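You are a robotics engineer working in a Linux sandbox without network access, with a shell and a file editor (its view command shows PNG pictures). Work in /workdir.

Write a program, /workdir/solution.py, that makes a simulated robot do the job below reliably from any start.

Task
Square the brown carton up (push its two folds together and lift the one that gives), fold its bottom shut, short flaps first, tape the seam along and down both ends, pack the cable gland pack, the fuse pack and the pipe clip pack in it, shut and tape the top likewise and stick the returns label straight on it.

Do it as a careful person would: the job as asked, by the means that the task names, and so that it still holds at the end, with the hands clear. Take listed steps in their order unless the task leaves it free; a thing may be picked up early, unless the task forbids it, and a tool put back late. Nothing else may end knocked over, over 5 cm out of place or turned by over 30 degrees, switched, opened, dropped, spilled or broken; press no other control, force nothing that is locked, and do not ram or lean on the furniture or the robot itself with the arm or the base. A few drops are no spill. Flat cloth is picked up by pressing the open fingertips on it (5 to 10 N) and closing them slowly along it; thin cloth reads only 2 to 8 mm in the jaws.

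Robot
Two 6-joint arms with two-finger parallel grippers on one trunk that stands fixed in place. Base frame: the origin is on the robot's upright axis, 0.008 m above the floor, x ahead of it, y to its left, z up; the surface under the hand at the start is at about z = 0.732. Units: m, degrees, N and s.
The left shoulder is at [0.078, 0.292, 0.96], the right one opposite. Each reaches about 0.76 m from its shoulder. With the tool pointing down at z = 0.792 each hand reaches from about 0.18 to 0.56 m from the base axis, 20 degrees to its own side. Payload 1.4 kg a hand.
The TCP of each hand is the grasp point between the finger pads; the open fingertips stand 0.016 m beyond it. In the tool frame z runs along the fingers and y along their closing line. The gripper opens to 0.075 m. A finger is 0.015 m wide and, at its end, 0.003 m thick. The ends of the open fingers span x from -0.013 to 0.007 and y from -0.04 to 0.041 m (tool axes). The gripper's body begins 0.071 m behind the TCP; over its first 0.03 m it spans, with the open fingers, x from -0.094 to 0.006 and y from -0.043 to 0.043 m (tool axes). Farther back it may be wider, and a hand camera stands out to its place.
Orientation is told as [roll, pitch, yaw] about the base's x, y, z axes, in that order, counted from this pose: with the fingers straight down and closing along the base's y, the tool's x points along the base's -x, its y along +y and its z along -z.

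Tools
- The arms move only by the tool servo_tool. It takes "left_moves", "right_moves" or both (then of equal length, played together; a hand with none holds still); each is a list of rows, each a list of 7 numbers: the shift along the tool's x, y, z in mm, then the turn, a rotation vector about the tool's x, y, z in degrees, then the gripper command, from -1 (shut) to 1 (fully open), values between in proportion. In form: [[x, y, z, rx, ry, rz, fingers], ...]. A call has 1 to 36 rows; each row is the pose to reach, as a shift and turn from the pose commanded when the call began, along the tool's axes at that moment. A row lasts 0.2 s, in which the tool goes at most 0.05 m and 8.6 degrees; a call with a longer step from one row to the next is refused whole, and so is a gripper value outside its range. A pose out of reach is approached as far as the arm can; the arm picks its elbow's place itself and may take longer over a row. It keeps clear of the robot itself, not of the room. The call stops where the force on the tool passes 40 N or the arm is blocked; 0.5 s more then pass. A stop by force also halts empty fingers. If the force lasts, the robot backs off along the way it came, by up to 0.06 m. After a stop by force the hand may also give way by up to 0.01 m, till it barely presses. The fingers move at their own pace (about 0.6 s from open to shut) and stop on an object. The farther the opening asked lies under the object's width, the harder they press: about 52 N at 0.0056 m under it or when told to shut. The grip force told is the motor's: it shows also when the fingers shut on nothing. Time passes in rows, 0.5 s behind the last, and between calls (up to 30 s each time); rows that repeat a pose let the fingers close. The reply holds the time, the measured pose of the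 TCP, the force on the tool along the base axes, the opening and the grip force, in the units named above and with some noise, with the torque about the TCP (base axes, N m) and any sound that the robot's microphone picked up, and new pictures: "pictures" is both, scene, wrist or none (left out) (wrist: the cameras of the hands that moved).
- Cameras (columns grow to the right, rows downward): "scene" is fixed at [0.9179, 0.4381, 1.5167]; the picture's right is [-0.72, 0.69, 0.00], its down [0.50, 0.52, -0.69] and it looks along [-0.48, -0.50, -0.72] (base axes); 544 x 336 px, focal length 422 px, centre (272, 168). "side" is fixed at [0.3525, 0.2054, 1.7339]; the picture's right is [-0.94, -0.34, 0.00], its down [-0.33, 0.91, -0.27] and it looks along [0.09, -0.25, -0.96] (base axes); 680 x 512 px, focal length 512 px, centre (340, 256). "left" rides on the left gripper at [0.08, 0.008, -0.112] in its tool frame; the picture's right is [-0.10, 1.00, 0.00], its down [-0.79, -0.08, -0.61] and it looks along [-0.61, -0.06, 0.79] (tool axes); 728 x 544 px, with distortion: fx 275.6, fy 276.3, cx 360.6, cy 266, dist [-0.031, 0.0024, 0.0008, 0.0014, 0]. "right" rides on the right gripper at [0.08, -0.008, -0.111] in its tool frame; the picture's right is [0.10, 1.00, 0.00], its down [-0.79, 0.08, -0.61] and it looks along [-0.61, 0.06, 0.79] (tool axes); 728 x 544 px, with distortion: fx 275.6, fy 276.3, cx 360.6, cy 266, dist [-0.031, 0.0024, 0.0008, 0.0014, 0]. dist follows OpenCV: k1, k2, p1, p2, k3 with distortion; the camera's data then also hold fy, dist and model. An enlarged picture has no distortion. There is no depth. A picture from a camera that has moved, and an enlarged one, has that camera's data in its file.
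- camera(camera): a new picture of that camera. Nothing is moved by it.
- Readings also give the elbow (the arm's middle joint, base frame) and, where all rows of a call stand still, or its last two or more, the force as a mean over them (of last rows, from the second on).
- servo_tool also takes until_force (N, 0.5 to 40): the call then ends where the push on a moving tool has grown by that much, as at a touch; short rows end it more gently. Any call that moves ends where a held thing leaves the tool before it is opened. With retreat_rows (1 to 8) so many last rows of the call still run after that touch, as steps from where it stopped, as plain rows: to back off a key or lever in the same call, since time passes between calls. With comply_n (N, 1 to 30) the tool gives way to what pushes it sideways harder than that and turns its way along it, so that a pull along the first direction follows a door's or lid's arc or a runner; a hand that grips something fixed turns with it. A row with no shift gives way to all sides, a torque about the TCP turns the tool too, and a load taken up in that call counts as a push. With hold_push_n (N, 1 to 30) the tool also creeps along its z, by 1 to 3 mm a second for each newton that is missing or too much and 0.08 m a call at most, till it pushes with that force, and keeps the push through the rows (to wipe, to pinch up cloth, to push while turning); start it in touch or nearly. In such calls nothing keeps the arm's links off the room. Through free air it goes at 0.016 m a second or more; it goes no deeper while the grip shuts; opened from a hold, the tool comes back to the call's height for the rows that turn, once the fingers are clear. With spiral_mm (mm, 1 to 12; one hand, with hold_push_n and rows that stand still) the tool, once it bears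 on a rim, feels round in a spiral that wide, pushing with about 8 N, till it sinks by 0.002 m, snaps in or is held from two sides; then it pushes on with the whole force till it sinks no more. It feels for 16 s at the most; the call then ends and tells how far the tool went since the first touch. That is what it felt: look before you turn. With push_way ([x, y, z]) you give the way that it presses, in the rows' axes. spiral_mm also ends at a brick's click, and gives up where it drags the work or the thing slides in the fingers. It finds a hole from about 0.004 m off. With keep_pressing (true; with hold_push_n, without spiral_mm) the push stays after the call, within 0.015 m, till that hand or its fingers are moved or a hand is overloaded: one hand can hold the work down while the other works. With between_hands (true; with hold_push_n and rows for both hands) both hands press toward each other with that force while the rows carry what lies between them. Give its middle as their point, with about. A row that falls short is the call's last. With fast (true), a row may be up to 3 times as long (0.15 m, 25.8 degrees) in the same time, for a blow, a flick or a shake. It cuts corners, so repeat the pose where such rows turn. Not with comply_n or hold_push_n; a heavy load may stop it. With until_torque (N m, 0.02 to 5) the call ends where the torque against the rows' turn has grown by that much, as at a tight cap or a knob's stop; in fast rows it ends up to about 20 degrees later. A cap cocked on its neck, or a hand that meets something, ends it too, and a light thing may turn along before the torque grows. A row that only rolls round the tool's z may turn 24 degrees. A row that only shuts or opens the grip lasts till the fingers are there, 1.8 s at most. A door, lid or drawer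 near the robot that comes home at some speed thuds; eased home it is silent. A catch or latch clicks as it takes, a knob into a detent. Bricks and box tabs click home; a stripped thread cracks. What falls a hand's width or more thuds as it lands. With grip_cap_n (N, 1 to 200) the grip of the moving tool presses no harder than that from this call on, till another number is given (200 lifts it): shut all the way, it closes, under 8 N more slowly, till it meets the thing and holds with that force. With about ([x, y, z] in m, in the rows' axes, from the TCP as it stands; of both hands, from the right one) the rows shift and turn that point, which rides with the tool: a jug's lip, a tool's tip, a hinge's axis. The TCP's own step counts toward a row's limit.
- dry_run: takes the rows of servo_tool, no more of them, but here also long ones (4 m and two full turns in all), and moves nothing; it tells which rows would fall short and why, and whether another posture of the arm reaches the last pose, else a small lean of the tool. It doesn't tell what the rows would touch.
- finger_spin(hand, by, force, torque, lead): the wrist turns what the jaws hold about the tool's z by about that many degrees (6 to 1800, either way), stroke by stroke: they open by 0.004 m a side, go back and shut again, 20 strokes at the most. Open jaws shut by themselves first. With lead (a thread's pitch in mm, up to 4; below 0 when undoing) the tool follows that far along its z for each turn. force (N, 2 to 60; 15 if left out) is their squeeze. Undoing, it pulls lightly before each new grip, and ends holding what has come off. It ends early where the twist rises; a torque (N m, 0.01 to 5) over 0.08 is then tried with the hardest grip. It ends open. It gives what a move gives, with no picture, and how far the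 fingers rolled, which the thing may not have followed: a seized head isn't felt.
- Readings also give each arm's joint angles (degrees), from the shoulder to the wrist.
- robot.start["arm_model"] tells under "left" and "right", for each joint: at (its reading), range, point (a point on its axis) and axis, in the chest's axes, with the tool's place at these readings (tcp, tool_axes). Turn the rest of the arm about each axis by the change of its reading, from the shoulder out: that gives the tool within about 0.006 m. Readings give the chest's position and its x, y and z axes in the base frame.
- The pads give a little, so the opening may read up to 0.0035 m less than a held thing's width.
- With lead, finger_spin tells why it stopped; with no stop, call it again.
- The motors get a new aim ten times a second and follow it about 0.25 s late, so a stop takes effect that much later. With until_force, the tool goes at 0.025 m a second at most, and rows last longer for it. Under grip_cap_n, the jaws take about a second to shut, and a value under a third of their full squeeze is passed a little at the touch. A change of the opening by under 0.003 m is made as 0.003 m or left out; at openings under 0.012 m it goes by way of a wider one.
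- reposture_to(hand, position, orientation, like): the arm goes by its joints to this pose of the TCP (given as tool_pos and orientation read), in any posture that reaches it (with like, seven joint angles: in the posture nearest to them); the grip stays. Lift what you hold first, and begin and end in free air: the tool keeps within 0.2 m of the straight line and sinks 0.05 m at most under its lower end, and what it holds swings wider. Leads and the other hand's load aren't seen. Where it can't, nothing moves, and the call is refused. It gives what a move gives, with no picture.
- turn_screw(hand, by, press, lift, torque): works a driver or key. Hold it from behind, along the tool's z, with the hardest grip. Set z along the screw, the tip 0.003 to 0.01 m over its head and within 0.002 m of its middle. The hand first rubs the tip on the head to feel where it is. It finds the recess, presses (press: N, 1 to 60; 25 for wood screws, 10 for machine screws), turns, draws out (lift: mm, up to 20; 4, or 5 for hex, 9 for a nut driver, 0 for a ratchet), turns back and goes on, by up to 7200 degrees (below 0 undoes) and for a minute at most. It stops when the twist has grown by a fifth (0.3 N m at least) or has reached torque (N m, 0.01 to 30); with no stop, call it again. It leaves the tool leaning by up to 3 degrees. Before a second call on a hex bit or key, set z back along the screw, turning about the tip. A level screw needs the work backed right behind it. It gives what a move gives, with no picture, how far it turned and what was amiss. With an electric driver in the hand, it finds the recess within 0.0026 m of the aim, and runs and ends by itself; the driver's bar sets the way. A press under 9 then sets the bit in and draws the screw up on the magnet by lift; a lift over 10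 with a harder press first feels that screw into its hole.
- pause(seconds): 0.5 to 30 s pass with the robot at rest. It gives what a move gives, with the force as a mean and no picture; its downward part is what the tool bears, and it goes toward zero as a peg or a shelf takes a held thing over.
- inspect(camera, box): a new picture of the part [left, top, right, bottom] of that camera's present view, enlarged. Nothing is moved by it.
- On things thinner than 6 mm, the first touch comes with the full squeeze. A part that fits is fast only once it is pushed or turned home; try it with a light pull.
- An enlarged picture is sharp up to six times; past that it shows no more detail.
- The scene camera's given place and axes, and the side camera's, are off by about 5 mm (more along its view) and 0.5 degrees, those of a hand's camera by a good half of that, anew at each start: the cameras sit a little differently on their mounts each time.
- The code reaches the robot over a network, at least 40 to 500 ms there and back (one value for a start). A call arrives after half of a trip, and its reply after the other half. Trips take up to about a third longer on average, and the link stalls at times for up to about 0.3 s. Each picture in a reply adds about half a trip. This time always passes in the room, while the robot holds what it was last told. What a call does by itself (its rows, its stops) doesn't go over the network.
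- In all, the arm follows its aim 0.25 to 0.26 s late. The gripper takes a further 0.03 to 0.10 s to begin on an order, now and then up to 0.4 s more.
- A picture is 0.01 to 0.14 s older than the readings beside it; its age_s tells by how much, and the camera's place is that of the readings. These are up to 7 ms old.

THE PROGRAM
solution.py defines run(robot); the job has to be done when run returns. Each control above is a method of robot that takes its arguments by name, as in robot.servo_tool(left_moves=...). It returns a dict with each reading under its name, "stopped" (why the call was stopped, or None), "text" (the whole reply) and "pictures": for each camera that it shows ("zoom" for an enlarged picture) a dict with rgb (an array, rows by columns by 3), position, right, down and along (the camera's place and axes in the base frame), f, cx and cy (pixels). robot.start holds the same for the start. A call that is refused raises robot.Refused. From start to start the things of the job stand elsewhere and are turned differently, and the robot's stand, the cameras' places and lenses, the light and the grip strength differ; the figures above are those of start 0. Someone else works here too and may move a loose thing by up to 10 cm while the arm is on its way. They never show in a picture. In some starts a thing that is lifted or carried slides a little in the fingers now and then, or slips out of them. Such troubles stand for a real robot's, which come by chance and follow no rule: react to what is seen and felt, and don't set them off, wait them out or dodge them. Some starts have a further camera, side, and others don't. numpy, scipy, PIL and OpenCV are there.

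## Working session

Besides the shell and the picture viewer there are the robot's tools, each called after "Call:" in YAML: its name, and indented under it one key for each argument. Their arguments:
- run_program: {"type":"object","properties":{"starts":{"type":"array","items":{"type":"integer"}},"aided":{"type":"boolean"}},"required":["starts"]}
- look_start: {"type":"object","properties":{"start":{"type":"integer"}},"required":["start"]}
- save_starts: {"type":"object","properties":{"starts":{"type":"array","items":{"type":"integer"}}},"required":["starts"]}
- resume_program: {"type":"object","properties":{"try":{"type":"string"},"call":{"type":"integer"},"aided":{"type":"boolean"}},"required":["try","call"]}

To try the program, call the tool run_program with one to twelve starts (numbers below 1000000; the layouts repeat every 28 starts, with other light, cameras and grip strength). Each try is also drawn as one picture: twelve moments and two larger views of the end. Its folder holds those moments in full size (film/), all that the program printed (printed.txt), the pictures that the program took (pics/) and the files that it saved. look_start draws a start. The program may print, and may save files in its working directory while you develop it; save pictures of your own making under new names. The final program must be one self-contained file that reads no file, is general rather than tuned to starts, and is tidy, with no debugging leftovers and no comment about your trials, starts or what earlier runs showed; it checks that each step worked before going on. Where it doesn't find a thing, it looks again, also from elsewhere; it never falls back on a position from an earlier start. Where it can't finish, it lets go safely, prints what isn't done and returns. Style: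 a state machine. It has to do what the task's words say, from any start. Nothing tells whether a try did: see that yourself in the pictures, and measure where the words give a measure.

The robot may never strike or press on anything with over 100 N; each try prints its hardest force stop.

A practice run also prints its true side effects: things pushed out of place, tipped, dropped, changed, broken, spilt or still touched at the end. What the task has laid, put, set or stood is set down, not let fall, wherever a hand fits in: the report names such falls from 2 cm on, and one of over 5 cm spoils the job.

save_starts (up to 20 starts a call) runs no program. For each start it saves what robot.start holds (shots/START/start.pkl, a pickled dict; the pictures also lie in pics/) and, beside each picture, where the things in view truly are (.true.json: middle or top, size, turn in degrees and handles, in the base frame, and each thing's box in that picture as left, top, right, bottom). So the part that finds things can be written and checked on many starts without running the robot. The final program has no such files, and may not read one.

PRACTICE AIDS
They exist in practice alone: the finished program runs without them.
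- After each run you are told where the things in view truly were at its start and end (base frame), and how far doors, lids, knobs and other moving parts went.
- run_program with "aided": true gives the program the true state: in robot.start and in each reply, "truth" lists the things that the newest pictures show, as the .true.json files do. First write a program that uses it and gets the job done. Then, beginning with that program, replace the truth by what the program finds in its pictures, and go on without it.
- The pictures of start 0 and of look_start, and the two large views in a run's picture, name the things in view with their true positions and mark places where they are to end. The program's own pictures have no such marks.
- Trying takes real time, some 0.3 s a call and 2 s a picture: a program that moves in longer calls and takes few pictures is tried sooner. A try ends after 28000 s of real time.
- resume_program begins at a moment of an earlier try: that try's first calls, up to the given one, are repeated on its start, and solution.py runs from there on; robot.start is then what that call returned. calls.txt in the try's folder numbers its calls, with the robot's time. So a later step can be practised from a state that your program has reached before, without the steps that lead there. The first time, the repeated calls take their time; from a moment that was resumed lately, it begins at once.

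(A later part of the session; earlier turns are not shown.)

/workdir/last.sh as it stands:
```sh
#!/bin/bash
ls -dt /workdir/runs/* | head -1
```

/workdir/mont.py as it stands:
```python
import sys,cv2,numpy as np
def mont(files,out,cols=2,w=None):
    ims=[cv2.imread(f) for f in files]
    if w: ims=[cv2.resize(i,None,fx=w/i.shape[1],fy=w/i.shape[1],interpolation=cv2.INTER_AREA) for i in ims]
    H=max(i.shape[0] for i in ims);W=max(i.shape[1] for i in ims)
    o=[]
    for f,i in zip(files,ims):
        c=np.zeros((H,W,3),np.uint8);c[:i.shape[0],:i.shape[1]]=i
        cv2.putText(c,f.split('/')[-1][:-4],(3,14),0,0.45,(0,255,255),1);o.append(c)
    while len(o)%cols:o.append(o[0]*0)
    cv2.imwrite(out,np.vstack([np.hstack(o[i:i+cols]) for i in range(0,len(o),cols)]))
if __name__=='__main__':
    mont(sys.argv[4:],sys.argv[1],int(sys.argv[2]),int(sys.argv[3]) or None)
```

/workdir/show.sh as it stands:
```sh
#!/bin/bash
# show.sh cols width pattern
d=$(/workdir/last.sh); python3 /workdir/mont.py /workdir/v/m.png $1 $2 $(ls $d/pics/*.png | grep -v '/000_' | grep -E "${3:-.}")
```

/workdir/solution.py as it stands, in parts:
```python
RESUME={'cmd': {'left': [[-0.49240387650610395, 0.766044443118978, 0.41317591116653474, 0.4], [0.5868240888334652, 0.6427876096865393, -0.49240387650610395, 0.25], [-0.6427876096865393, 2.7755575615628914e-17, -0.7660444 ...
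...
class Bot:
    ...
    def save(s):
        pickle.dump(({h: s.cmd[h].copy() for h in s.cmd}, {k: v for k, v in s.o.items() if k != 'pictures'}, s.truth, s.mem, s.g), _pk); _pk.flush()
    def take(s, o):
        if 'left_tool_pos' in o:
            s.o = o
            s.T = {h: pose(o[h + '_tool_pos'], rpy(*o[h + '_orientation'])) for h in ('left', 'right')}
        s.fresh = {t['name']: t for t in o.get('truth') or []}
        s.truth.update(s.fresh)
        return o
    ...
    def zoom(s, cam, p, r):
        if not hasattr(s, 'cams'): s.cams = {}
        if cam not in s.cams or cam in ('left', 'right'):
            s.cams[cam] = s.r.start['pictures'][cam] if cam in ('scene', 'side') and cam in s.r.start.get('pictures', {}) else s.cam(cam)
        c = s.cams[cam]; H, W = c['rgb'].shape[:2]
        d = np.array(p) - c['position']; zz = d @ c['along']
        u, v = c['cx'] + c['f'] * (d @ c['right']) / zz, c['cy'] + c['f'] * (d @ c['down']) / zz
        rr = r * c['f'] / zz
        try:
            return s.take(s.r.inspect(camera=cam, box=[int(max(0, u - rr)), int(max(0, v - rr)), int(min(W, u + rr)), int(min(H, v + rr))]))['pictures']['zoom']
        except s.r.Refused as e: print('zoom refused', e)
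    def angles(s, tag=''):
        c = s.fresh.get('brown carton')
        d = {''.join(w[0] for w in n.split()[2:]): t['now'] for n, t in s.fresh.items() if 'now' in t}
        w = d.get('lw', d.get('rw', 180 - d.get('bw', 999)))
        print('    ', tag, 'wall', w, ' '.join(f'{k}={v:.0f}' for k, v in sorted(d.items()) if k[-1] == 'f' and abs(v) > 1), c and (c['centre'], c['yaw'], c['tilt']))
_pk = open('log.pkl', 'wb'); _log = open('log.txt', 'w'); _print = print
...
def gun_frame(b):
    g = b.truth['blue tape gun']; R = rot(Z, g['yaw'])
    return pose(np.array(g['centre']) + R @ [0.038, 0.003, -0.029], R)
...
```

```bash
cd /workdir && cat > core.py <<'EOF'
import cv2
import numpy as np
from scipy.optimize import least_squares
from scipy.spatial.transform import Rotation

X, Y, Z = np.eye(3)
DOWN = np.diag([-1.0, 1.0, -1.0])


# ---------------------------------------------------------------- geometry

def unit(v):
    v = np.asarray(v, float)
    return v / np.linalg.norm(v)


def cross(a, b):
    return np.array([a[1] * b[2] - a[2] * b[1], a[2] * b[0] - a[0] * b[2], a[0] * b[1] - a[1] * b[0]])


def sin(deg):
    return np.sin(np.radians(deg))


def cos(deg):
    return np.cos(np.radians(deg))


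def wrap(deg, period=360):
    return (deg + period / 2) % period - period / 2


def heading(v):
    return np.degrees(np.arctan2(v[1], v[0]))


def rot(axis, deg):
    x, y, z = unit(axis)
    K = np.array([[0, -z, y], [z, 0, -x], [-y, x, 0]])
    return np.eye(3) + sin(deg) * K + (1 - cos(deg)) * K @ K


def rotvec(R):
    return Rotation.from_matrix(R).as_rotvec(degrees=True)


def rpy(roll, pitch, yaw):
    return rot(Z, yaw) @ rot(Y, pitch) @ rot(X, roll) @ DOWN


def aim(z, x=None, y=None):
    """Axes whose z is given and whose x (or y) lies as near as it can to the one given."""
    z = unit(z)
    x = unit(cross(cross(z, x) if y is None else y, z))
    return np.column_stack([x, cross(z, x), z])


def pose(p=(0, 0, 0), R=None):
    T = np.eye(4)
    T[:3, 3] = p
    if R is not None:
        T[:3, :3] = R
    return T


def inv(T):
    return pose(-T[:3, :3].T @ T[:3, 3], T[:3, :3].T)


def app(T, p):
    return np.asarray(p, float) @ T[:3, :3].T + T[:3, 3]


def shifted(T, d):
    return pose(T[:3, 3] + d, T[:3, :3])


def turned(T, point, axis, deg):
    R = rot(axis, deg)
    return pose(point - R @ point, R) @ T


def apart(A, B):
    """Distance and angle between two poses."""
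    c = (np.trace(A[:3, :3].T @ B[:3, :3]) - 1) / 2
    return np.linalg.norm(A[:3, 3] - B[:3, 3]), np.degrees(np.arccos(np.clip(c, -1, 1)))


def blend(A, B, t):
    w = rotvec(A[:3, :3].T @ B[:3, :3])
    R = A[:3, :3] @ Rotation.from_rotvec(w * t, degrees=True).as_matrix()
    return pose(A[:3, 3] * (1 - t) + B[:3, 3] * t, R)


# ---------------------------------------------------------------- the arms

JOINT_LOW = np.array([-148, -88, 2, -88, 2, -118.0])
JOINT_HIGH = np.array([173, 118, 175, 88, 178, 118.0])
STIFFNESS = np.array([80, 80, 80, 10, 10, 10.0])        # N m per radian
DEAD_BAND = np.array([0.1, 0.6, 0.5, 0.6, 0.4, 0.3])    # degrees by which friction holds a joint back
UPPER_ARM, FOREARM, WRIST_LINK, ELBOW_OFFSET = 0.264, 0.2522, 0.074, np.radians(13.76)
WRIST = np.array([-0.0441, 0, -0.1664])                 # in tool axes
TIP = np.array([0, 0, 0.016])
OPEN = 0.075


def ik(sign, T):
    """Joint angles of the left (+1) or right (-1) arm for a tool pose, and the reach left over."""
    R = T[:3, :3]
    W = T[:3, 3] + R @ WRIST - [0.06, 0.3 * sign, 0.96]
    az = np.arctan2(W[1], W[0])
    out = np.array([np.cos(az), np.sin(az), 0])
    z = R[:, 2]
    phi = np.arctan2(z @ out, z[2]) % (2 * np.pi)
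    r = np.hypot(W[0], W[1]) - 0.02 - WRIST_LINK * np.sin(phi)
    h = W[2] - WRIST_LINK * np.cos(phi)
    span = np.hypot(r, h)
    bend = np.arccos(min(1, max(-1, (span ** 2 - UPPER_ARM ** 2 - FOREARM ** 2) / (2 * UPPER_ARM * FOREARM))))
    q2 = np.arctan2(r, h) - np.arctan2(FOREARM * np.sin(bend), UPPER_ARM + FOREARM * np.cos(bend))
    q3 = bend + ELBOW_OFFSET
    q5 = np.pi / 2 + sign * np.arcsin(min(1, max(-1, z[1] * out[0] - z[0] * out[1])))
    a5 = -np.cos(phi) * out + np.sin(phi) * Z
    q6 = -sign * np.arctan2(cross(a5, -R[:, 0]) @ z, a5 @ -R[:, 0])
    return np.degrees([-sign * az, q2, q3, phi - q2 - q3, q5, q6]), UPPER_ARM + FOREARM - span


def fk(sign, q):
    """Tool pose, and a point on and the direction of each joint's axis."""
    q = np.radians(q)
    out = np.array([np.cos(q[0]), -sign * np.sin(q[0]), 0])
    side = np.array([-out[1], out[0], 0])

    def lean(a):
        return np.sin(a) * out + np.cos(a) * Z

    base = np.array([0.06, 0.3 * sign, 0.96])
    shoulder = base + 0.02 * out
    elbow = shoulder + UPPER_ARM * lean(q[1])
    cuff = elbow + FOREARM * lean(q[1] + q[2] - ELBOW_OFFSET)
    phi = q[1] + q[2] + q[3]
    wrist = cuff + WRIST_LINK * lean(phi)
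    a5 = lean(phi - np.pi / 2)
    z = np.sin(q[4]) * lean(phi) - sign * np.cos(q[4]) * side
    x = sign * np.sin(q[5]) * cross(z, a5) - np.cos(q[5]) * a5
    R = np.column_stack([x, cross(z, x), z])
    return (pose(wrist - R @ WRIST, R), np.array([base, shoulder, elbow, cuff, wrist, wrist]),
            np.array([-sign * Z, side, side, side, sign * a5, -sign * z]))


def leeway(sign, T):
    """How far a pose is inside the arm's limits, in degrees or millimetres of reach."""
    q, slack = ik(sign, T)
    return min((q - JOINT_LOW).min(), (JOINT_HIGH - q).min(), slack * 1000)


class Way:
    """A waypoint: where the tool is to be, the force it is to exert there and its opening."""

    def __init__(self, T, force=(0, 0, 0), gap=None):
        self.T, self.force, self.gap = T, np.asarray(force, float), gap


class Arm:
    """One soft arm. Commands lead the wanted pose by what load and friction take away."""

    def __init__(self, name, reply):
        self.name, self.sign = name, 1 if name == 'left' else -1
        self.read(reply)
        self.order = self.gap
        self.carry()
        self.halted()

    def read(self, reply):
        self.T = pose(reply[self.name + '_tool_pos'], rpy(*reply[self.name + '_orientation']))
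        self.gap = reply[self.name + '_finger_gap']

    def halted(self):
        self.command, self.goal = self.T, self.T
        self.force, self.lead, self.trim = np.zeros(3), np.zeros(6), np.zeros(6)

    def carry(self, weight=0.0, middle=TIP, contact=TIP):
        self.weight, self.middle, self.contact = weight, middle, contact

    def levers(self, q, point):
        """Motion of a point of the tool per radian of each joint."""
        T, points, axes = fk(self.sign, q)
        return np.cross(axes, app(T, point) - points)

    def step(self, T, force):
        """Moves the goal on to T and returns the command that brings the tool there."""
        q = ik(self.sign, T)[0]
        change = q - ik(self.sign, self.goal)[0]
        self.lead = np.clip(self.lead + change / 0.4, -1, 1)
        self.trim = self.trim * np.exp(-np.abs(change).max() / 25)
        self.goal, self.force = T, force
        torque = self.levers(q, self.contact) @ force + self.levers(q, self.middle) @ (self.weight * Z)
        return fk(self.sign, q + np.degrees(torque / STIFFNESS) + self.lead * DEAD_BAND + self.trim)[0]

    def error(self):
        """Where the contact point is, less where it is meant to be."""
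        return app(self.T, self.contact) - app(self.goal, self.contact)

    def correct(self, blocked=()):
        """Works the remaining error into the next command, except along blocked directions."""
        goal = shifted(self.goal, sum((d * (d @ self.error()) for d in blocked), np.zeros(3)))
        miss = ik(self.sign, goal)[0] - ik(self.sign, self.T)[0]
        off = np.abs(miss) > 0.12
        self.trim = self.trim + 0.8 * miss * off
        self.lead = np.where(off & (miss * self.lead < 0), 0.5 * np.sign(miss), self.lead)

    def push(self):
        """The force that the contact point exerts, reckoned from how far the joints are bent."""
        q = ik(self.sign, self.T)[0]
        torque = STIFFNESS * np.radians(ik(self.sign, self.command)[0] - q)
        torque -= self.levers(q, self.middle) @ (self.weight * Z)
        trust = 1 / (STIFFNESS * (DEAD_BAND + 0.1))
        return np.linalg.lstsq(self.levers(q, self.contact) * trust[:, None], torque * trust, rcond=None)[0]


class Body:
    """Both arms and the cameras."""

    def __init__(self, robot):
        self.robot = robot
        self.left, self.right = self.arms = Arm('left', robot.start), Arm('right', robot.start)

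    def take(self, reply):
        for arm in self.arms:
            arm.read(reply)
        return reply

    def move(self, left=None, right=None, speed=0.2, rest=0, by_joints=False, **options):
        """Leads the arms through waypoints together. Returns False if a stop cut that short."""
        ways = {}
        for arm, way in ((self.left, left), (self.right, right)):
            if way is not None:
                ways[arm] = [w if isinstance(w, Way) else Way(w) for w in (way if isinstance(way, list) else [way])]
        rows = {arm: [(arm.command, arm.order)] for arm in ways}
        for i in range(max(map(len, ways.values()))):
            legs = {arm: (Way(arm.goal, arm.force, arm.order), way[min(i, len(way) - 1)]) for arm, way in ways.items()}
            count = max(self.rows_for(arm, a.T, b.T, speed, by_joints) for arm, (a, b) in legs.items())
            for t in np.arange(1, count + 1) / count:
                aims = {}
                for arm, (a, b) in legs.items():
                    if by_joints:
                        T = fk(arm.sign, (1 - t) * ik(arm.sign, a.T)[0] + t * ik(arm.sign, b.T)[0])[0]
                    else:
                        T = blend(a.T, b.T, t)
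                    arm.order = a.gap if b.gap is None else b.gap
                    aims[arm] = rows[arm][-1][0], arm.step(T, (1 - t) * a.force + t * b.force)
                parts = max(self.rows_for(arm, a, b, 0.24, False) for arm, (a, b) in aims.items())
                for arm, (a, b) in aims.items():
                    rows[arm] += [(blend(a, b, (k + 1) / parts), arm.order) for k in range(parts)]
        return self.play({arm: path[1:] + path[-1:] * rest for arm, path in rows.items()}, options)

    @staticmethod
    def rows_for(arm, A, B, speed, by_joints):
        length, angle = apart(A, B)
        if by_joints:
            angle = max(angle, np.abs(ik(arm.sign, A)[0] - ik(arm.sign, B)[0]).max())
        return max(1, int(np.ceil(max(length / (0.2 * speed), angle / min(8.3, 3 + 25 * speed)))))

    def play(self, rows, options):
        for start in range(0, len(next(iter(rows.values()))), 36):
            moves = {}
            for arm, path in rows.items():
                steps = [(inv(arm.command) @ T, gap) for T, gap in path[start:start + 36]]
                moves[arm.name + '_moves'] = [
                    [*(1000 * D[:3, 3]).tolist(), *rotvec(D[:3, :3]).tolist(), float(2 * gap / OPEN - 1)]
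                    for D, gap in steps]
                arm.command = path[start:start + 36][-1][0]
            if self.take(self.robot.servo_tool(**moves, **options))['stopped']:
                for arm in rows:
                    arm.halted()
                return False
        return True

    def go(self, arm, way, **options):
        return self.move(**{arm.name: way}, **options)

    def settle(self, *arms, within=0.002, blocked=(), tries=3):
        """Corrects the arms until their contact points are where they are meant to be."""
        for _ in range(tries):
            off = [arm for arm in arms if
                   np.linalg.norm(arm.error() - sum((d * (d @ arm.error()) for d in blocked), np.zeros(3))) > within]
            if not off:
                return
            for arm in off:
                arm.correct(blocked)
            self.move(**{arm.name: Way(arm.goal, arm.force) for arm in off})

    def grip(self, arm, gap, cap=200):
        self.go(arm, Way(arm.goal, arm.force, gap), rest=7, grip_cap_n=cap)
        return arm.gap


EOF
cat > dev.py <<'EOF'
import pickle
np.set_printoptions(precision=3, suppress=True, linewidth=160)
_pk = open('log.pkl', 'wb'); _log = open('log.txt', 'w'); _print = print
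def print(*a): _print(*a, file=_log, flush=True)
def fmt(v, k=1): return ','.join(f'{x * k:.0f}' for x in v)
class Counted:
    def __init__(s, r, n): s.r = r; s.n = n; s.start = r.start; s.Refused = r.Refused
    def __getattr__(s, name):
        def call(**kw):
            s.n += 1
            return getattr(s.r, name)(**kw)
        return call
class Dev(Body):
    def __init__(s, robot):
        s.truth = {}; s.mem = {}; s.cams = {}
        super().__init__(Counted(robot, RESUME['n'] if RESUME else 0))
        if RESUME:
            st = pickle.loads(RESUME['state']); s.truth = st['truth']; s.mem = st['mem']
            for a, d in zip(s.arms, st['arms']): a.__dict__.update(d)
        s.take(robot.start)
    def take(s, o):
        s.fresh = {t['name']: t for t in o.get('truth') or []}; s.truth.update(s.fresh)
        if 'left_tool_pos' in o:
            s.o = o; super().take(o)
        if o.get('stopped'): print('STOP', s.robot.n, o['stopped'])
        for l in o.get('text', '').split('\n'):
            if 'sound' in l.lower() or 'heard' in l.lower(): print('SOUND', s.robot.n, l)
        return o
    def play(s, rows, options):
        for arm, path in rows.items():
            T = min((T for T, _ in path), key=lambda T: leeway(arm.sign, T))
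            if leeway(arm.sign, T) < 0.01: print('!! reach', s.robot.n + 1, arm.name, ik(arm.sign, T)[0].round(0))
        r = super().play(rows, options); s.save()
        return r
    def save(s):
        pickle.dump(dict(n=s.robot.n, arms=[a.__dict__ for a in s.arms], truth=s.truth, fresh=list(s.fresh), mem=s.mem, o={k: v for k, v in s.o.items() if k not in ('pictures', 'truth')}), _pk); _pk.flush()
    def rep(s, tag='', *arms):
        print(s.robot.n, tag, ' || '.join(f"{a.name[0]} p {fmt(app(a.T, a.contact), 1000)} e {fmt(a.error(), 1000)} r {fmt(rotvec(a.T[:3, :3] @ a.goal[:3, :3].T))} F {fmt(a.push())} g {a.gap * 1000:.0f}" for a in arms or s.arms))
    def cam(s, c):
        return s.take(s.robot.camera(camera=c))['pictures'][c]
    def zoom(s, cam, p, r):
        if cam not in s.cams or cam in ('left', 'right'):
            s.cams[cam] = s.robot.start['pictures'][cam] if cam in ('scene', 'side') and cam in (s.robot.start.get('pictures') or {}) else s.cam(cam)
        c = s.cams[cam]; H, W = c['rgb'].shape[:2]
        d = np.array(p) - c['position']; zz = d @ c['along']
        u, v = c['cx'] + c['f'] * (d @ c['right']) / zz, c['cy'] + c['f'] * (d @ c['down']) / zz
        rr = r * c['f'] / zz
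        try:
            return s.take(s.robot.inspect(camera=cam, box=[int(max(0, u - rr)), int(max(0, v - rr)), int(min(W, u + rr)), int(min(H, v + rr))]))['pictures']['zoom']
        except s.robot.Refused as e: print('zoom refused', e)
    def angles(s, tag=''):
        c = s.fresh.get('brown carton')
        d = {''.join(w[0] for w in n.split()[2:]): t['now'] for n, t in s.fresh.items() if 'now' in t}
        w = d.get('lw', d.get('rw', 180 - d.get('bw', 999)))
        print(s.robot.n, '   ', tag, 'wall', w, ' '.join(f'{k}={v:.0f}' for k, v in sorted(d.items()) if k[-1] == 'f' and abs(v) > 1), c and (fmt(c['centre'], 1000), c['yaw'], c['tilt']))
        return w
def flat_frame(b):
    c = b.truth['brown carton']
    return pose(np.array(c['centre']) - [0, 0, .002], rot(Z, c['yaw']))
def gun_frame(b):
    g = b.truth['blue tape gun']; R = rot(Z, g['yaw'])
    return pose(np.array(g['centre']) + R @ [0.038, 0.003, -0.029], R)
def news(b):
    for n, t in b.fresh.items():
        if 'tape' in n: print('    ', t)
EOF
cat > mk.py <<'EOF'
import sys,pickle
files=[a for a in sys.argv[1:] if a.endswith('.py')]; rest=[a for a in sys.argv[1:] if not a.endswith('.py')]
res='RESUME=None\n'
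if rest:
    n=int(rest[1]); f=open('runs/'+rest[0]+'/log.pkl','rb'); L=[]
    while True:
        try: L.append(pickle.load(f))
        except EOFError: break
    e=[x for x in L if x['n']<=n][-1]; print('state of call',e['n'])
    res='RESUME=%r\n'%({'n':n,'state':pickle.dumps(e)},)
open('solution.py','w').write(res+''.join(open(f).read() for f in ['core.py','dev.py']+files))
EOF
cat > s1.py <<'EOF'
def square(b, top=140):
    C = flat_frame(b); cx = C[:3, 0]
    def tip(p, t, off, s):
        R = aim([s * sin(t), 0, -cos(t)], x=[0, -1, 0])
        return C @ pose(np.array(p) - R @ [0, -s * off, 0.016], R)
    tl, tr, gl, gr = 20, 25, 0.004, 0.015; ol, orr = gl / 2 + 0.003, gr / 2 + 0.003
    b.move(Way(tip([-0.12, 0, 0.1], tl, ol, 1), gap=gl), Way(tip([0.27, 0, 0.1], tr, orr, -1), gap=gr))
    b.move(tip([-0.12, 0, 0.002], tl, ol, 1), tip([0.27, 0, 0.007], tr, orr, -1), speed=0.1); b.rep()
    for f, h in ((6, 0), (10, 0), (10, 0.02), (14, 0.025), (18, 0.03), (22, 0.03)):
        b.move(Way(tip([-0.112, 0, 0.004], tl, ol, 1), f * cx - 5 * Z), Way(tip([0.262, 0, h + 0.009], tr, orr, -1), -f * cx + (1 if h else -4) * Z), speed=0.1)
        w = b.angles((f, h)); b.rep()
        if w > 6: break
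    def shape(a, f, back=False):
        ph = max(0, a - 70) * 0.6 if not back else max(0, a - 95) * 0.9
        h = np.array([0.11 + 0.04 * min(1, a / 50) - 0.06 * ph / 42, 0, 0.004])
        L = h + 0.22 * np.array([-cos(ph), 0, sin(ph)]); R = h + 0.15 * np.array([cos(a - ph), 0, sin(a - ph)])
        d = unit(R - L); F = f * C[:3, :3] @ d; k = np.interp(a, [20, 70], [0, 1])
        return (Way(tip(L - 0.004 * d, np.interp(a, [30, 70, 140], [20, 35, 48]), ol, 1), F + (0.5 if ph else -F[2] - 1) * Z),
                Way(tip(R - 0.004 * k * d, np.interp(a, [0, 70, 140], [25, 50, 58]), orr * (1 - k), -1), -F, gap=0.015 + 0.01 * (a > 40)))
    for a, f in ((12, 14), (20, 10), (35, 7), (55, 5), (70, 5), (90, 5), (110, 5), (125, 5), (top, 5)):
        b.move(*shape(a, f), speed=0.1); b.rep(a); b.angles()
    b.zoom('scene', app(C, [0.08, 0, 0.15]), 0.3)
    for a, f in ((120, 3), (95, 1.5), (85, 0.5)):
        b.move(*shape(a, f, True), speed=0.1); b.rep(a); b.angles()
    b.move(shifted(b.left.goal, -0.04 * cx + 0.02 * Z), shifted(b.right.goal, 0.05 * cx), speed=0.05); b.angles()
    b.take(b.robot.pause(seconds=5)); b.angles()
    b.zoom('scene', app(C, [0.08, 0, 0.1]), 0.3)
EOF
cat > e6.py <<'EOF'
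def run(robot):
    b = Dev(robot); square(b)
EOF
python3 mk.py s1.py e6.py
```

```text
(no output)
```

Call:
run_program:
  starts: [22]
  aided: true

```text
start 22: the program ran to its end; ended at 32 s after 23 calls; force stops 0; side effects: none; picture: runs/017_start22/film.png
truly, at the start (base frame, m): brown carton middle [0.388, 0.018, 0.744], turned -83.0 degrees; cable gland pack middle [0.334, 0.222, 0.762], turned -67.0 degrees; brown carton inside top [0.344, 0.013, 0.821], turned -83.0 degrees; fuse pack middle [0.437, 0.199, 0.752], turned -172.0 degrees; pipe clip pack middle [0.287, 0.366, 0.761], turned -46.0 degrees; returns label middle [0.553, 0.252, 0.817], turned -97.0 degrees; brown carton front bottom flap middle [0.3, 0.008, 0.744], turned to 0.0 degrees (shut 90.0, open 0.0); brown carton left bottom flap middle [0.299, 0.043, 0.751], turned to 0.0 degrees (shut 90.0, open 0.0); brown carton back bottom flap middle [0.318, -0.141, 0.753], turned to 0.0 degrees (shut 90.0, open 0.0); brown carton right bottom flap middle [0.326, -0.176, 0.747], turned to -0.0 degrees (shut 90.0, open 0.0); brown carton left wall middle [0.384, 0.053, 0.751], turned to 2.0 degrees (shut 90.0, open 0.0); brown carton back wall middle [0.406, -0.13, 0.753], turned to 178.0 degrees (shut 90.0, open 0.0); brown carton right wall middle [0.411, -0.166, 0.747], turned to 2.0 degrees (shut 90.0, open 0.0); brown carton front top flap middle [0.476, 0.029, 0.744], turned to 0.0 degrees (shut 90.0, open 0.0); brown carton left top flap middle [0.468, 0.064, 0.751], turned to 0.0 degrees (shut 90.0, open 0.0); brown carton back top flap middle [0.494, -0.12, 0.753], turned to 0.0 degrees (shut 90.0, open 0.0)
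truly, at the end (base frame, m): brown carton middle [0.394, -0.017, 0.744], turned -82.0 degrees; cable gland pack middle [0.334, 0.222, 0.762], turned -67.0 degrees; brown carton inside top [0.349, -0.023, 0.821], turned -82.0 degrees; fuse pack middle [0.437, 0.199, 0.752], turned -172.0 degrees; pipe clip pack middle [0.287, 0.366, 0.761], turned -46.0 degrees; returns label middle [0.553, 0.252, 0.817], turned -97.0 degrees; brown carton left wall middle [0.379, 0.083, 0.82], turned to 81.2 degrees (shut 90.0, open 0.0); brown carton right wall middle [0.411, -0.138, 0.82], turned to 81.2 degrees (shut 90.0, open 0.0); brown carton left top flap middle [0.463, 0.095, 0.82], turned to -0.0 degrees (shut 90.0, open 0.0); brown carton left bottom flap middle [0.295, 0.071, 0.82], turned to -0.0 degrees (shut 90.0, open 0.0); brown carton right bottom flap middle [0.327, -0.151, 0.82], turned to -0.0 degrees (shut 90.0, open 0.0); brown carton right top flap middle [0.496, -0.126, 0.82], turned to -0.0 degrees (shut 90.0, open 0.0); brown carton back wall middle [0.397, -0.039, 0.896], turned to 98.8 degrees (shut 90.0, open 0.0); brown carton back bottom flap middle [0.309, -0.052, 0.896], turned to 0.0 degrees (shut 90.0, open 0.0); brown carton front top flap middle [0.481, -0.004, 0.744], turned to 0.2 degrees (shut 90.0, open 0.0); brown carton back top flap middle [0.485, -0.026, 0.896], turned to 0.0 degrees (shut 90.0, open 0.0)
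truly, parts that move: brown carton front bottom flap turns from 90 (shut) to 0 (open) degrees: 0 at the start, 0 to 0 on the way, 0 at the end; brown carton left bottom flap turns from 90 (shut) to 0 (open) degrees: 0 at the start, 0 to 0 on the way, -0 at the end; brown carton back bottom flap turns from 90 (shut) to 0 (open) degrees: 0 at the start, 0 to 0 on the way, 0 at the end; brown carton right bottom flap turns from 90 (shut) to 0 (open) degrees: -0 at the start, -0 to -0 on the way, -0 at the end; brown carton left wall turns from 90 (shut) to 0 (open) degrees: 2 at the start, 2 to 135 on the way, 81.2 at the end; brown carton back wall turns from 90 (shut) to 0 (open) degrees: 178 at the start, 45 to 178 on the way, 98.8 at the end; brown carton right wall turns from 90 (shut) to 0 (open) degrees: 2 at the start, 2 to 135 on the way, 81.2 at the end; brown carton front top flap turns from 90 (shut) to 0 (open) degrees: 0 at the start, 0 to 0.2 on the way, 0.2 at the end
```

```bash
cd /workdir && cat $(./last.sh)/log.txt | head -62; ./show.sh 3 480 'zoom'
```

```text
2  l p 372,142,743 e -1,1,0 r 0,-0,0 F -0,-1,-2 g 5 || r p 421,-261,746 e -1,-1,1 r -0,-0,-0 F -0,1,-1 g 15
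3     (6, 0) wall 2.0  ('388,18,744', -83.0, 0)
3  l p 376,128,743 e 2,-6,-1 r -2,-0,-0 F 0,-5,-5 g 5 || r p 419,-245,747 e -2,6,0 r 2,0,-0 F -1,5,-5 g 15
4     (10, 0) wall 2.0  ('388,18,744', -83.0, 0)
4  l p 377,127,744 e 3,-7,-0 r -2,-0,-0 F 1,-9,-5 g 4 || r p 418,-244,747 e -3,7,1 r 2,0,-0 F -1,9,-5 g 15
5     (10, 0.02) wall 2.0  ('388,19,750', -84.0, 3)
5  l p 376,127,743 e 3,-6,-1 r -1,-0,-0 F 1,-9,-4 g 4 || r p 416,-243,770 e -5,9,3 r 2,1,-1 F -1,9,1 g 15
6     (14, 0.025) wall 2.0  ('388,19,752', -83.0, 4)
6  l p 377,126,744 e 3,-7,-0 r -2,-0,-0 F 1,-13,-4 g 4 || r p 416,-240,776 e -5,11,5 r 3,1,-1 F -1,12,1 g 14
7     (18, 0.03) wall 17.2  ('388,18,744', -83.0, 0)
7  l p 378,125,744 e 4,-9,-0 r -2,-1,-0 F 2,-16,-3 g 4 || r p 415,-234,787 e -6,17,11 r 4,2,-1 F -2,15,-0 g 14
8 12 l p 378,119,744 e 3,-7,0 r -2,-1,-1 F 2,-13,-0 g 4 || r p 415,-246,775 e -7,9,3 r 0,1,1 F -0,11,3 g 14
8      wall 12.7  ('388,11,744', -84.0, 0)
9 20 l p 377,114,744 e 2,-6,0 r -1,-1,-1 F 1,-9,-2 g 4 || r p 415,-252,788 e -7,4,-3 r -0,2,1 F 0,7,4 g 15
9      wall 13.7  ('388,6,747', -84.0, 2)
10 35 l p 377,114,743 e -0,6,0 r 1,0,0 F 1,-10,-4 g 4 || r p 418,-246,824 e -3,-0,-4 r -1,0,1 F -0,5,2 g 15
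10      wall 15.1  ('389,5,757', -83.0, 7)
11 55 l p 377,114,744 e -2,18,2 r 3,1,1 F 2,-12,-7 g 4 || r p 420,-225,862 e 3,-9,-4 r -1,-1,0 F -1,7,-2 g 25
11      wall 32.1  ('391,5,759', -82.0, 7)
12 70 l p 377,114,744 e -2,18,2 r 4,2,2 F 2,-13,-7 g 5 || r p 411,-176,880 e -1,3,-6 r -0,0,0 F -0,3,-0 g 25
12      wall 64.0  ('392,4,749', -82.0, 2)
13 90 l p 377,96,795 e 0,-12,8 r -3,-1,-1 F -0,-0,3 g 5 || r p 405,-137,887 e -2,4,-4 r 0,0,1 F -0,3,-0 g 25
13      wall 99.3  ('390,-11,772', -83.0, 14)
14 110 l p 378,99,840 e 1,-11,9 r -3,-0,-1 F 0,-1,2 g 5 || r p 400,-98,892 e -3,6,-3 r 0,0,1 F 0,2,1 g 25
14      wall 119.1  ('388,-1,797', -84.0, 26)
15 125 l p 378,96,870 e 0,-11,8 r -2,-1,-1 F 0,0,3 g 5 || r p 396,-69,893 e -3,6,-2 r 1,1,1 F 0,2,1 g 25
15      wall 133.7  ('386,5,813', -84.0, 35)
16 140 l p 373,102,884 e -5,4,-6 r 1,1,0 F 1,-6,2 g 4 || r p 402,-54,894 e 6,-8,-1 r -0,-1,-1 F -1,10,-2 g 25
16      wall 135.0  ('382,18,820', -83.0, 39)
18 120 l p 380,104,832 e 3,-6,7 r -2,-1,-1 F 1,-2,-0 g 5 || r p 397,-72,895 e -3,4,2 r 0,-0,1 F -0,0,0 g 25
18      wall 126.5  ('391,2,797', -83.0, 23)
19 95 l p 377,96,744 e -1,1,3 r -0,0,0 F 1,-4,-4 g 5 || r p 402,-112,891 e -2,2,-2 r 0,0,0 F -0,-1,-0 g 25
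19      wall 94.9  ('394,-16,746', -82.0, 1)
20 85 l p 377,96,744 e -1,1,3 r -1,1,0 F 0,-3,-5 g 5 || r p 406,-139,893 e -2,1,-0 r 0,0,0 F -0,-1,0 g 25
20      wall 83.4  ('394,-16,746', -82.0, 1)
21      wall 81.2  ('394,-17,744', -82.0, 0)
22      wall 81.2  ('394,-17,744', -82.0, 0)
```

View /workdir/v/m.png

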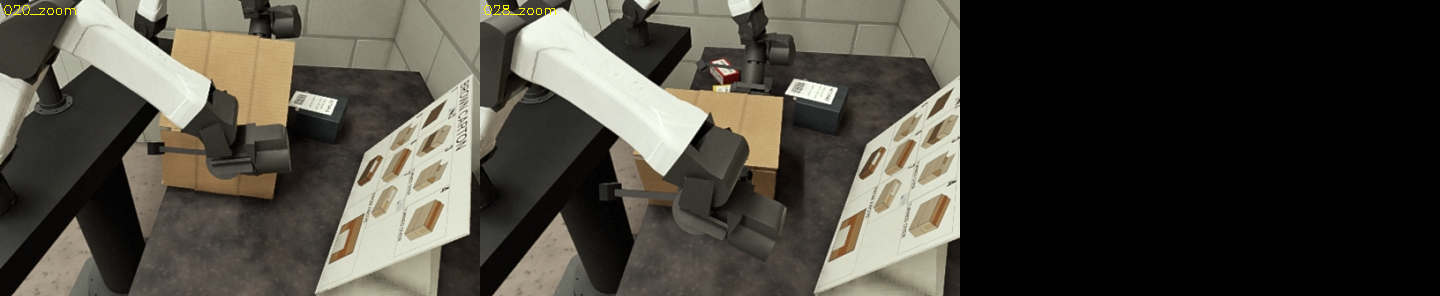

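```bash
cd /workdir
cat > s2.py <<'EOF'
def wall_way(B, s, lean, tilt=42, out=0.0, f=0.0, at=0.0, gap=OPEN):
    """B: box frame (x to the right end, z = the side the hands come from). s=+1 left."""
    R = rot(X, lean) @ aim([s * sin(tilt), 0, -cos(tilt)], x=[s, 0, 0])
    return Way(B @ pose(np.array([-s * (0.114 + out), 0, at]) - R @ [-0.013, 0, 0.016], R), s * f * B[:3, 0], gap)
def roll(b, B0, B1, lean, f=8):
    both = lambda *L: ([wall_way(B, 1, lean, **k) for B, k in L], [wall_way(B, -1, lean, **k) for B, k in L])
    b.move(*both((shifted(B0, 0.08 * Z), dict(out=0.06))), by_joints=True)
    b.move(*both((B0, dict(out=0.03)), (B0, {}), (B0, dict(f=f))), speed=0.1); b.rep(); b.angles()
    path = []
    for t in np.linspace(0, 1, 7):
        B = blend(B0, B1, t); low = np.abs(B[2, :3]) @ [0.114, 0.079, 0.126]
        B[2, 3] = b.mem['z'] + low + 0.02; path.append((B, dict(f=f)))
    b.move(*both(*path), speed=0.12); b.rep(); b.angles()
    b.move(*both((B1, dict(f=f)), (B1, {}), (B1, dict(out=0.03))), speed=0.06); b.rep(); b.angles()
def box_now(b):
    t = b.truth; P = lambda n: np.array(t['brown carton' + n]['centre'])
    if 'brown carton' in b.fresh and 'brown carton back wall' in b.fresh: c = (P('') + P(' back wall')) / 2
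    else: c = (P(' left wall') + P(' right wall')) / 2
    return c, heading(P(' right wall') - P(' left wall'))
EOF
cat > e7.py <<'EOF'
def run(robot):
    b = Dev(robot); b.mem['z'] = 0.742
    c, yaw = box_now(b); print(c, yaw)
    B0 = pose(c, rot(Z, yaw) @ rot(X, 90)); B1 = pose([0.43, -0.05, 0.742 + 0.1255], rot(Z, -75))
    roll(b, B0, B1, -25)
    b.zoom('scene', B1[:3, 3], 0.3)
EOF
python3 - <<'EOF'
exec(open('/workdir/core.py').read()); exec(open('/workdir/s2.py').read())
np.set_printoptions(precision=0,suppress=True)
B0 = pose([.395,-.028,.82], rot(Z, -82) @ rot(X, 90)); B1 = pose([0.43, -0.05, 0.742 + 0.1255], rot(Z, -75))
for lean in (-25,0,15,25,35):
    print(lean,[ik(s,wall_way(B,s,lean).T)[0] for B in (B0,B1) for s in (1,-1)])
EOF
```

```text
-25 [array([  24.,   49.,  162., -102.,   78.,  103.]), array([  0.,  42., 150., -74.,  41.,  85.]), array([ 14.,  29., 110.,  37.,  42., 131.]), array([  1.,  74.,  30., 111.,  55.,  75.])]
0 [array([  25.,   75.,  153., -139.,   81.,   90.]), array([  -0.,   68.,  145., -123.,   40.,   90.]), array([ 18.,  17., 128.,   9.,  56., 131.]), array([-0., 48., 75., 70., 50., 70.])]
15 [array([  25.,   86.,  144., -151.,   80.,   82.]), array([  -0.,   80.,  134., -142.,   40.,   93.]), array([ 21.,  12., 138.,  -7.,  65., 129.]), array([-1., 38., 92., 49., 46., 68.])]
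25 [array([  24.,   91.,  137., -156.,   78.,   77.]), array([   0.,   87.,  126., -151.,   41.,   95.]), array([ 24.,  11., 144., -19.,  71., 127.]), array([ -2.,  34., 103.,  35.,  43.,  67.])]
35 [array([  22.,   94.,  130., -160.,   74.,   73.]), array([   0.,   92.,  116., -158.,   42.,   96.]), array([ 26.,  11., 150., -32.,  77., 123.]), array([ -3.,  30., 112.,  19.,  40.,  67.])]
```

```bash
cd /workdir && python3 - <<'EOF'
exec(open('/workdir/core.py').read()); exec(open('/workdir/s2.py').read())
np.set_printoptions(precision=0,suppress=True,linewidth=200)
for yaw in (-110,-90,-70,-55):
  for y in (-0.15,-0.05,0.03):
    out=[]
    for x in (0.33,0.4,0.47,0.54):
        B0 = pose([x,y,.82], rot(Z, yaw) @ rot(X, 90)); B1 = pose([x,y, 0.742 + 0.1255], rot(Z, yaw))
        best=max((round(min(leeway(s,wall_way(B,s,lean,tilt).T) for B in (B0,B1) for s in (1,-1))),lean,tilt) for lean in range(-60,1,10) for tilt in (40,50,60,70))
        out.append(best)
    print(yaw,y,out)
EOF
```

```text
-110 -0.15 [(11, -40, 70), (8, -20, 70), (-23, 0, 70), (-76, 0, 50)]
-110 -0.05 [(-22, -60, 70), (-24, -30, 70), (-27, -10, 60), (-60, 0, 40)]
-110 0.03 [(-19, -40, 40), (-27, -20, 40), (-25, -10, 40), (-58, 0, 40)]
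-90 -0.15 [(-11, -40, 40), (-7, -30, 40), (-4, -10, 40), (-2, 0, 50)]
-90 -0.05 [(5, -40, 50), (7, -30, 60), (10, -20, 60), (9, 0, 70)]
-90 0.03 [(10, -50, 70), (11, -30, 70), (14, -20, 70), (12, -10, 60)]
-70 -0.15 [(-30, -50, 70), (-38, 0, 40), (-32, 0, 40), (-74, 0, 40)]
-70 -0.05 [(-26, -40, 40), (-23, -20, 40), (-22, -10, 40), (-59, 0, 40)]
-70 0.03 [(-24, -60, 70), (-27, -30, 70), (-27, -10, 60), (-59, 0, 40)]
-55 -0.15 [(-40, -30, 60), (-53, -20, 50), (-66, 0, 40), (-135, 0, 40)]
-55 -0.05 [(-45, -30, 60), (-47, 0, 40), (-59, 0, 40), (-128, 0, 40)]
-55 0.03 [(-35, -30, 40), (-49, -20, 40), (-64, 0, 40), (-133, 0, 40)]
```

```bash
cd /workdir && cat > s2.py <<'EOF'
def wall_way(B, s, lean, tilt=42, out=0.0, f=0.0, at=0.0, gap=0.05):
    """B: box frame (x to the right end, z = the side the hands come from). s=+1 left."""
    R = rot(X, lean) @ aim([s * sin(tilt), 0, -cos(tilt)], x=[s, 0, 0])
    return Way(B @ pose(np.array([-s * (0.114 + out), 0, at]) - R @ [-0.004, 0, 0.016], R), s * f * B[:3, 0], gap)
def roll(b, B0, B1, f=8):
    P = {s: max((min(leeway(s, wall_way(B, s, lean, tilt, out=o).T) for B in (B0, B1) for o in (0, 0.03)), lean, tilt) for lean in range(-60, -19, 5) for tilt in (40, 50, 60, 70)) for s in (1, -1)}
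    print(P)
    both = lambda *L: [[wall_way(B, s, *P[s][1:], **k) for B, k in L] for s in (1, -1)]
    b.move(*both((shifted(B0, 0.1 * Z), dict(out=0.06))), by_joints=True)
    b.move(*both((B0, dict(out=0.03)), (B0, {}), (B0, dict(f=f))), speed=0.1); b.rep(); b.angles()
    path = []
    for t in np.linspace(0, 1, 7):
        B = blend(B0, B1, t); low = np.abs(B[2, :3]) @ [0.114, 0.079, 0.126]
        B[2, 3] = b.mem['z'] + low + 0.02; path.append((B, dict(f=f)))
    b.move(*both(*path), speed=0.12); b.rep(); b.angles()
    b.move(*both((B1, dict(f=f)), (B1, {}), (B1, dict(out=0.03))), speed=0.06); b.rep(); b.angles()
def box_now(b):
    t = b.truth; P = lambda n: np.array(t['brown carton' + n]['centre'])
    if 'brown carton' in b.fresh and 'brown carton back wall' in b.fresh: c = (P('') + P(' back wall')) / 2
    else: c = (P(' left wall') + P(' right wall')) / 2
    return c, heading(P(' right wall') - P(' left wall'))
EOF
cat > e7.py <<'EOF'
def run(robot):
    b = Dev(robot); b.mem['z'] = 0.742
    c, yaw = box_now(b); print(c, yaw)
    B0 = pose(c, rot(Z, yaw) @ rot(X, 90)); B1 = pose([0.40, -0.04, 0.742 + 0.1255], rot(Z, -85))
    roll(b, B0, B1)
    b.zoom('scene', B1[:3, 3], 0.3); b.zoom('side', B1[:3, 3], 0.3)
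EOF
python3 mk.py s2.py e7.py 017_start22 22
```

```text
state of call 21
```

Call:
resume_program:
  try: "017_start22"
  call: 22
  aided: true

```text
start 22: the program ran to its end; ended at 46 s after 8 calls; force stops 0; side effects: pk carton back is still touched; pk carton left is still touched; picture: runs/018_start22/film.png
truly, at the start (base frame, m): brown carton middle [0.388, 0.018, 0.744], turned -83.0 degrees; cable gland pack middle [0.334, 0.222, 0.762], turned -67.0 degrees; brown carton inside top [0.344, 0.013, 0.821], turned -83.0 degrees; fuse pack middle [0.437, 0.199, 0.752], turned -172.0 degrees; pipe clip pack middle [0.287, 0.366, 0.761], turned -46.0 degrees; returns label middle [0.553, 0.252, 0.817], turned -97.0 degrees; brown carton front bottom flap middle [0.3, 0.008, 0.744], turned to 0.0 degrees (shut 90.0, open 0.0); brown carton left bottom flap middle [0.299, 0.043, 0.751], turned to 0.0 degrees (shut 90.0, open 0.0); brown carton back bottom flap middle [0.318, -0.141, 0.753], turned to 0.0 degrees (shut 90.0, open 0.0); brown carton right bottom flap middle [0.326, -0.176, 0.747], turned to -0.0 degrees (shut 90.0, open 0.0); brown carton left wall middle [0.384, 0.053, 0.751], turned to 2.0 degrees (shut 90.0, open 0.0); brown carton back wall middle [0.406, -0.13, 0.753], turned to 178.0 degrees (shut 90.0, open 0.0); brown carton right wall middle [0.411, -0.166, 0.747], turned to 2.0 degrees (shut 90.0, open 0.0); brown carton front top flap middle [0.476, 0.029, 0.744], turned to 0.0 degrees (shut 90.0, open 0.0); brown carton left top flap middle [0.468, 0.064, 0.751], turned to 0.0 degrees (shut 90.0, open 0.0); brown carton back top flap middle [0.494, -0.12, 0.753], turned to 0.0 degrees (shut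 90.0, open 0.0)
truly, at the end (base frame, m): brown carton middle [0.377, 0.093, 0.744], turned -75.0 degrees; cable gland pack middle [0.349, 0.253, 0.762], turned -75.0 degrees; brown carton inside top [0.334, 0.081, 0.821], turned -75.0 degrees; fuse pack middle [0.423, 0.249, 0.752], turned -166.0 degrees; pipe clip pack middle [0.287, 0.366, 0.761], turned -46.0 degrees; returns label middle [0.553, 0.252, 0.817], turned -97.0 degrees; brown carton left wall middle [0.361, 0.148, 0.8], turned to 44.2 degrees (shut 90.0, open 0.0); brown carton left top flap middle [0.443, 0.171, 0.799], turned to 0.7 degrees (shut 90.0, open 0.0); brown carton back wall middle [0.405, -0.011, 0.853], turned to 135.8 degrees (shut 90.0, open 0.0); brown carton back top flap middle [0.491, 0.013, 0.853], turned to 0.0 degrees (shut 90.0, open 0.0); brown carton right wall middle [0.421, -0.066, 0.797], turned to 44.2 degrees (shut 90.0, open 0.0); brown carton left bottom flap middle [0.28, 0.126, 0.8], turned to -0.0 degrees (shut 90.0, open 0.0); brown carton front top flap middle [0.462, 0.116, 0.745], turned to 1.1 degrees (shut 90.0, open 0.0); brown carton right bottom flap middle [0.339, -0.089, 0.797], turned to 0.0 degrees (shut 90.0, open 0.0); brown carton back bottom flap middle [0.32, -0.034, 0.853], turned to 0.0 degrees (shut 90.0, open 0.0); brown carton front bottom flap middle [0.291, 0.069, 0.744], turned to 0.4 degrees (shut 90.0, open 0.0)
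truly, parts that move: brown carton front bottom flap turns from 90 (shut) to 0 (open) degrees: 0 at the start, 0 to 0.4 on the way, 0.4 at the end; brown carton left bottom flap turns from 90 (shut) to 0 (open) degrees: 0 at the start, 0 to 0 on the way, -0 at the end; brown carton back bottom flap turns from 90 (shut) to 0 (open) degrees: 0 at the start, 0 to 0 on the way, 0 at the end; brown carton right bottom flap turns from 90 (shut) to 0 (open) degrees: -0 at the start, -0 to -0 on the way, 0 at the end; brown carton left wall turns from 90 (shut) to 0 (open) degrees: 2 at the start, 2 to 135 on the way, 44.2 at the end; brown carton back wall turns from 90 (shut) to 0 (open) degrees: 178 at the start, 45 to 178 on the way, 135.8 at the end; brown carton right wall turns from 90 (shut) to 0 (open) degrees: 2 at the start, 2 to 135 on the way, 44.2 at the end; brown carton front top flap turns from 90 (shut) to 0 (open) degrees: 0 at the start, 0 to 1.1 on the way, 1.1 at the end
```

```bash
cd /workdir && cat $(./last.sh)/log.txt | head -62; ./show.sh 3 480 'zoom'
```

```text
[ 0.396 -0.028  0.82 ] -81.76103942436478
{1: (np.float64(9.272060656920488), -45, 50), -1: (np.float64(9.554320270320858), -20, 50)}
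24  l p 390,83,843 e 13,1,20 r -1,-6,0 F 4,-13,-4 g 49 || r p 409,-142,822 e 1,-3,1 r 0,0,-0 F 0,11,-1 g 50
24      wall 87.6  ('393,-27,744', -80.0, 0)
25  l p 399,50,917 e 7,-21,27 r -6,-2,1 F 1,1,-3 g 49 || r p 408,-134,902 e -3,17,11 r 3,1,-0 F -1,1,-1 g 50
25      wall 67.2  ('385,31,744', -78.0, 0)
26  l p 392,96,878 e 3,-5,9 r -2,-0,0 F -1,3,-1 g 50 || r p 414,-179,870 e 1,2,-0 r -0,-0,0 F -1,-2,1 g 50
26      wall 44.6 ftf=1 ('377,93,744', -75.0, 0)
```

View /workdir/v/m.png

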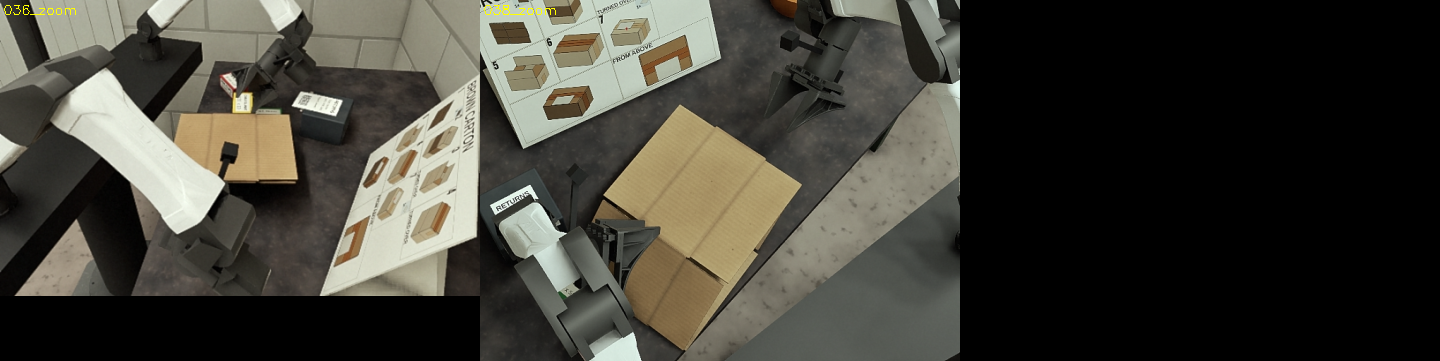

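```bash
cd /workdir && ls runs/018_start22/film; python3 mont.py v/m.png 3 480 runs/018_start22/film/0[1-6]*.png
```

```text
00_0s.png
01_6s.png
02_12s.png
03_12s.png
04_17s.png
05_23s.png
06_32s.png
07_38s.png
08_44s.png
09_44s.png
10_45s.png
11_46s.png
```

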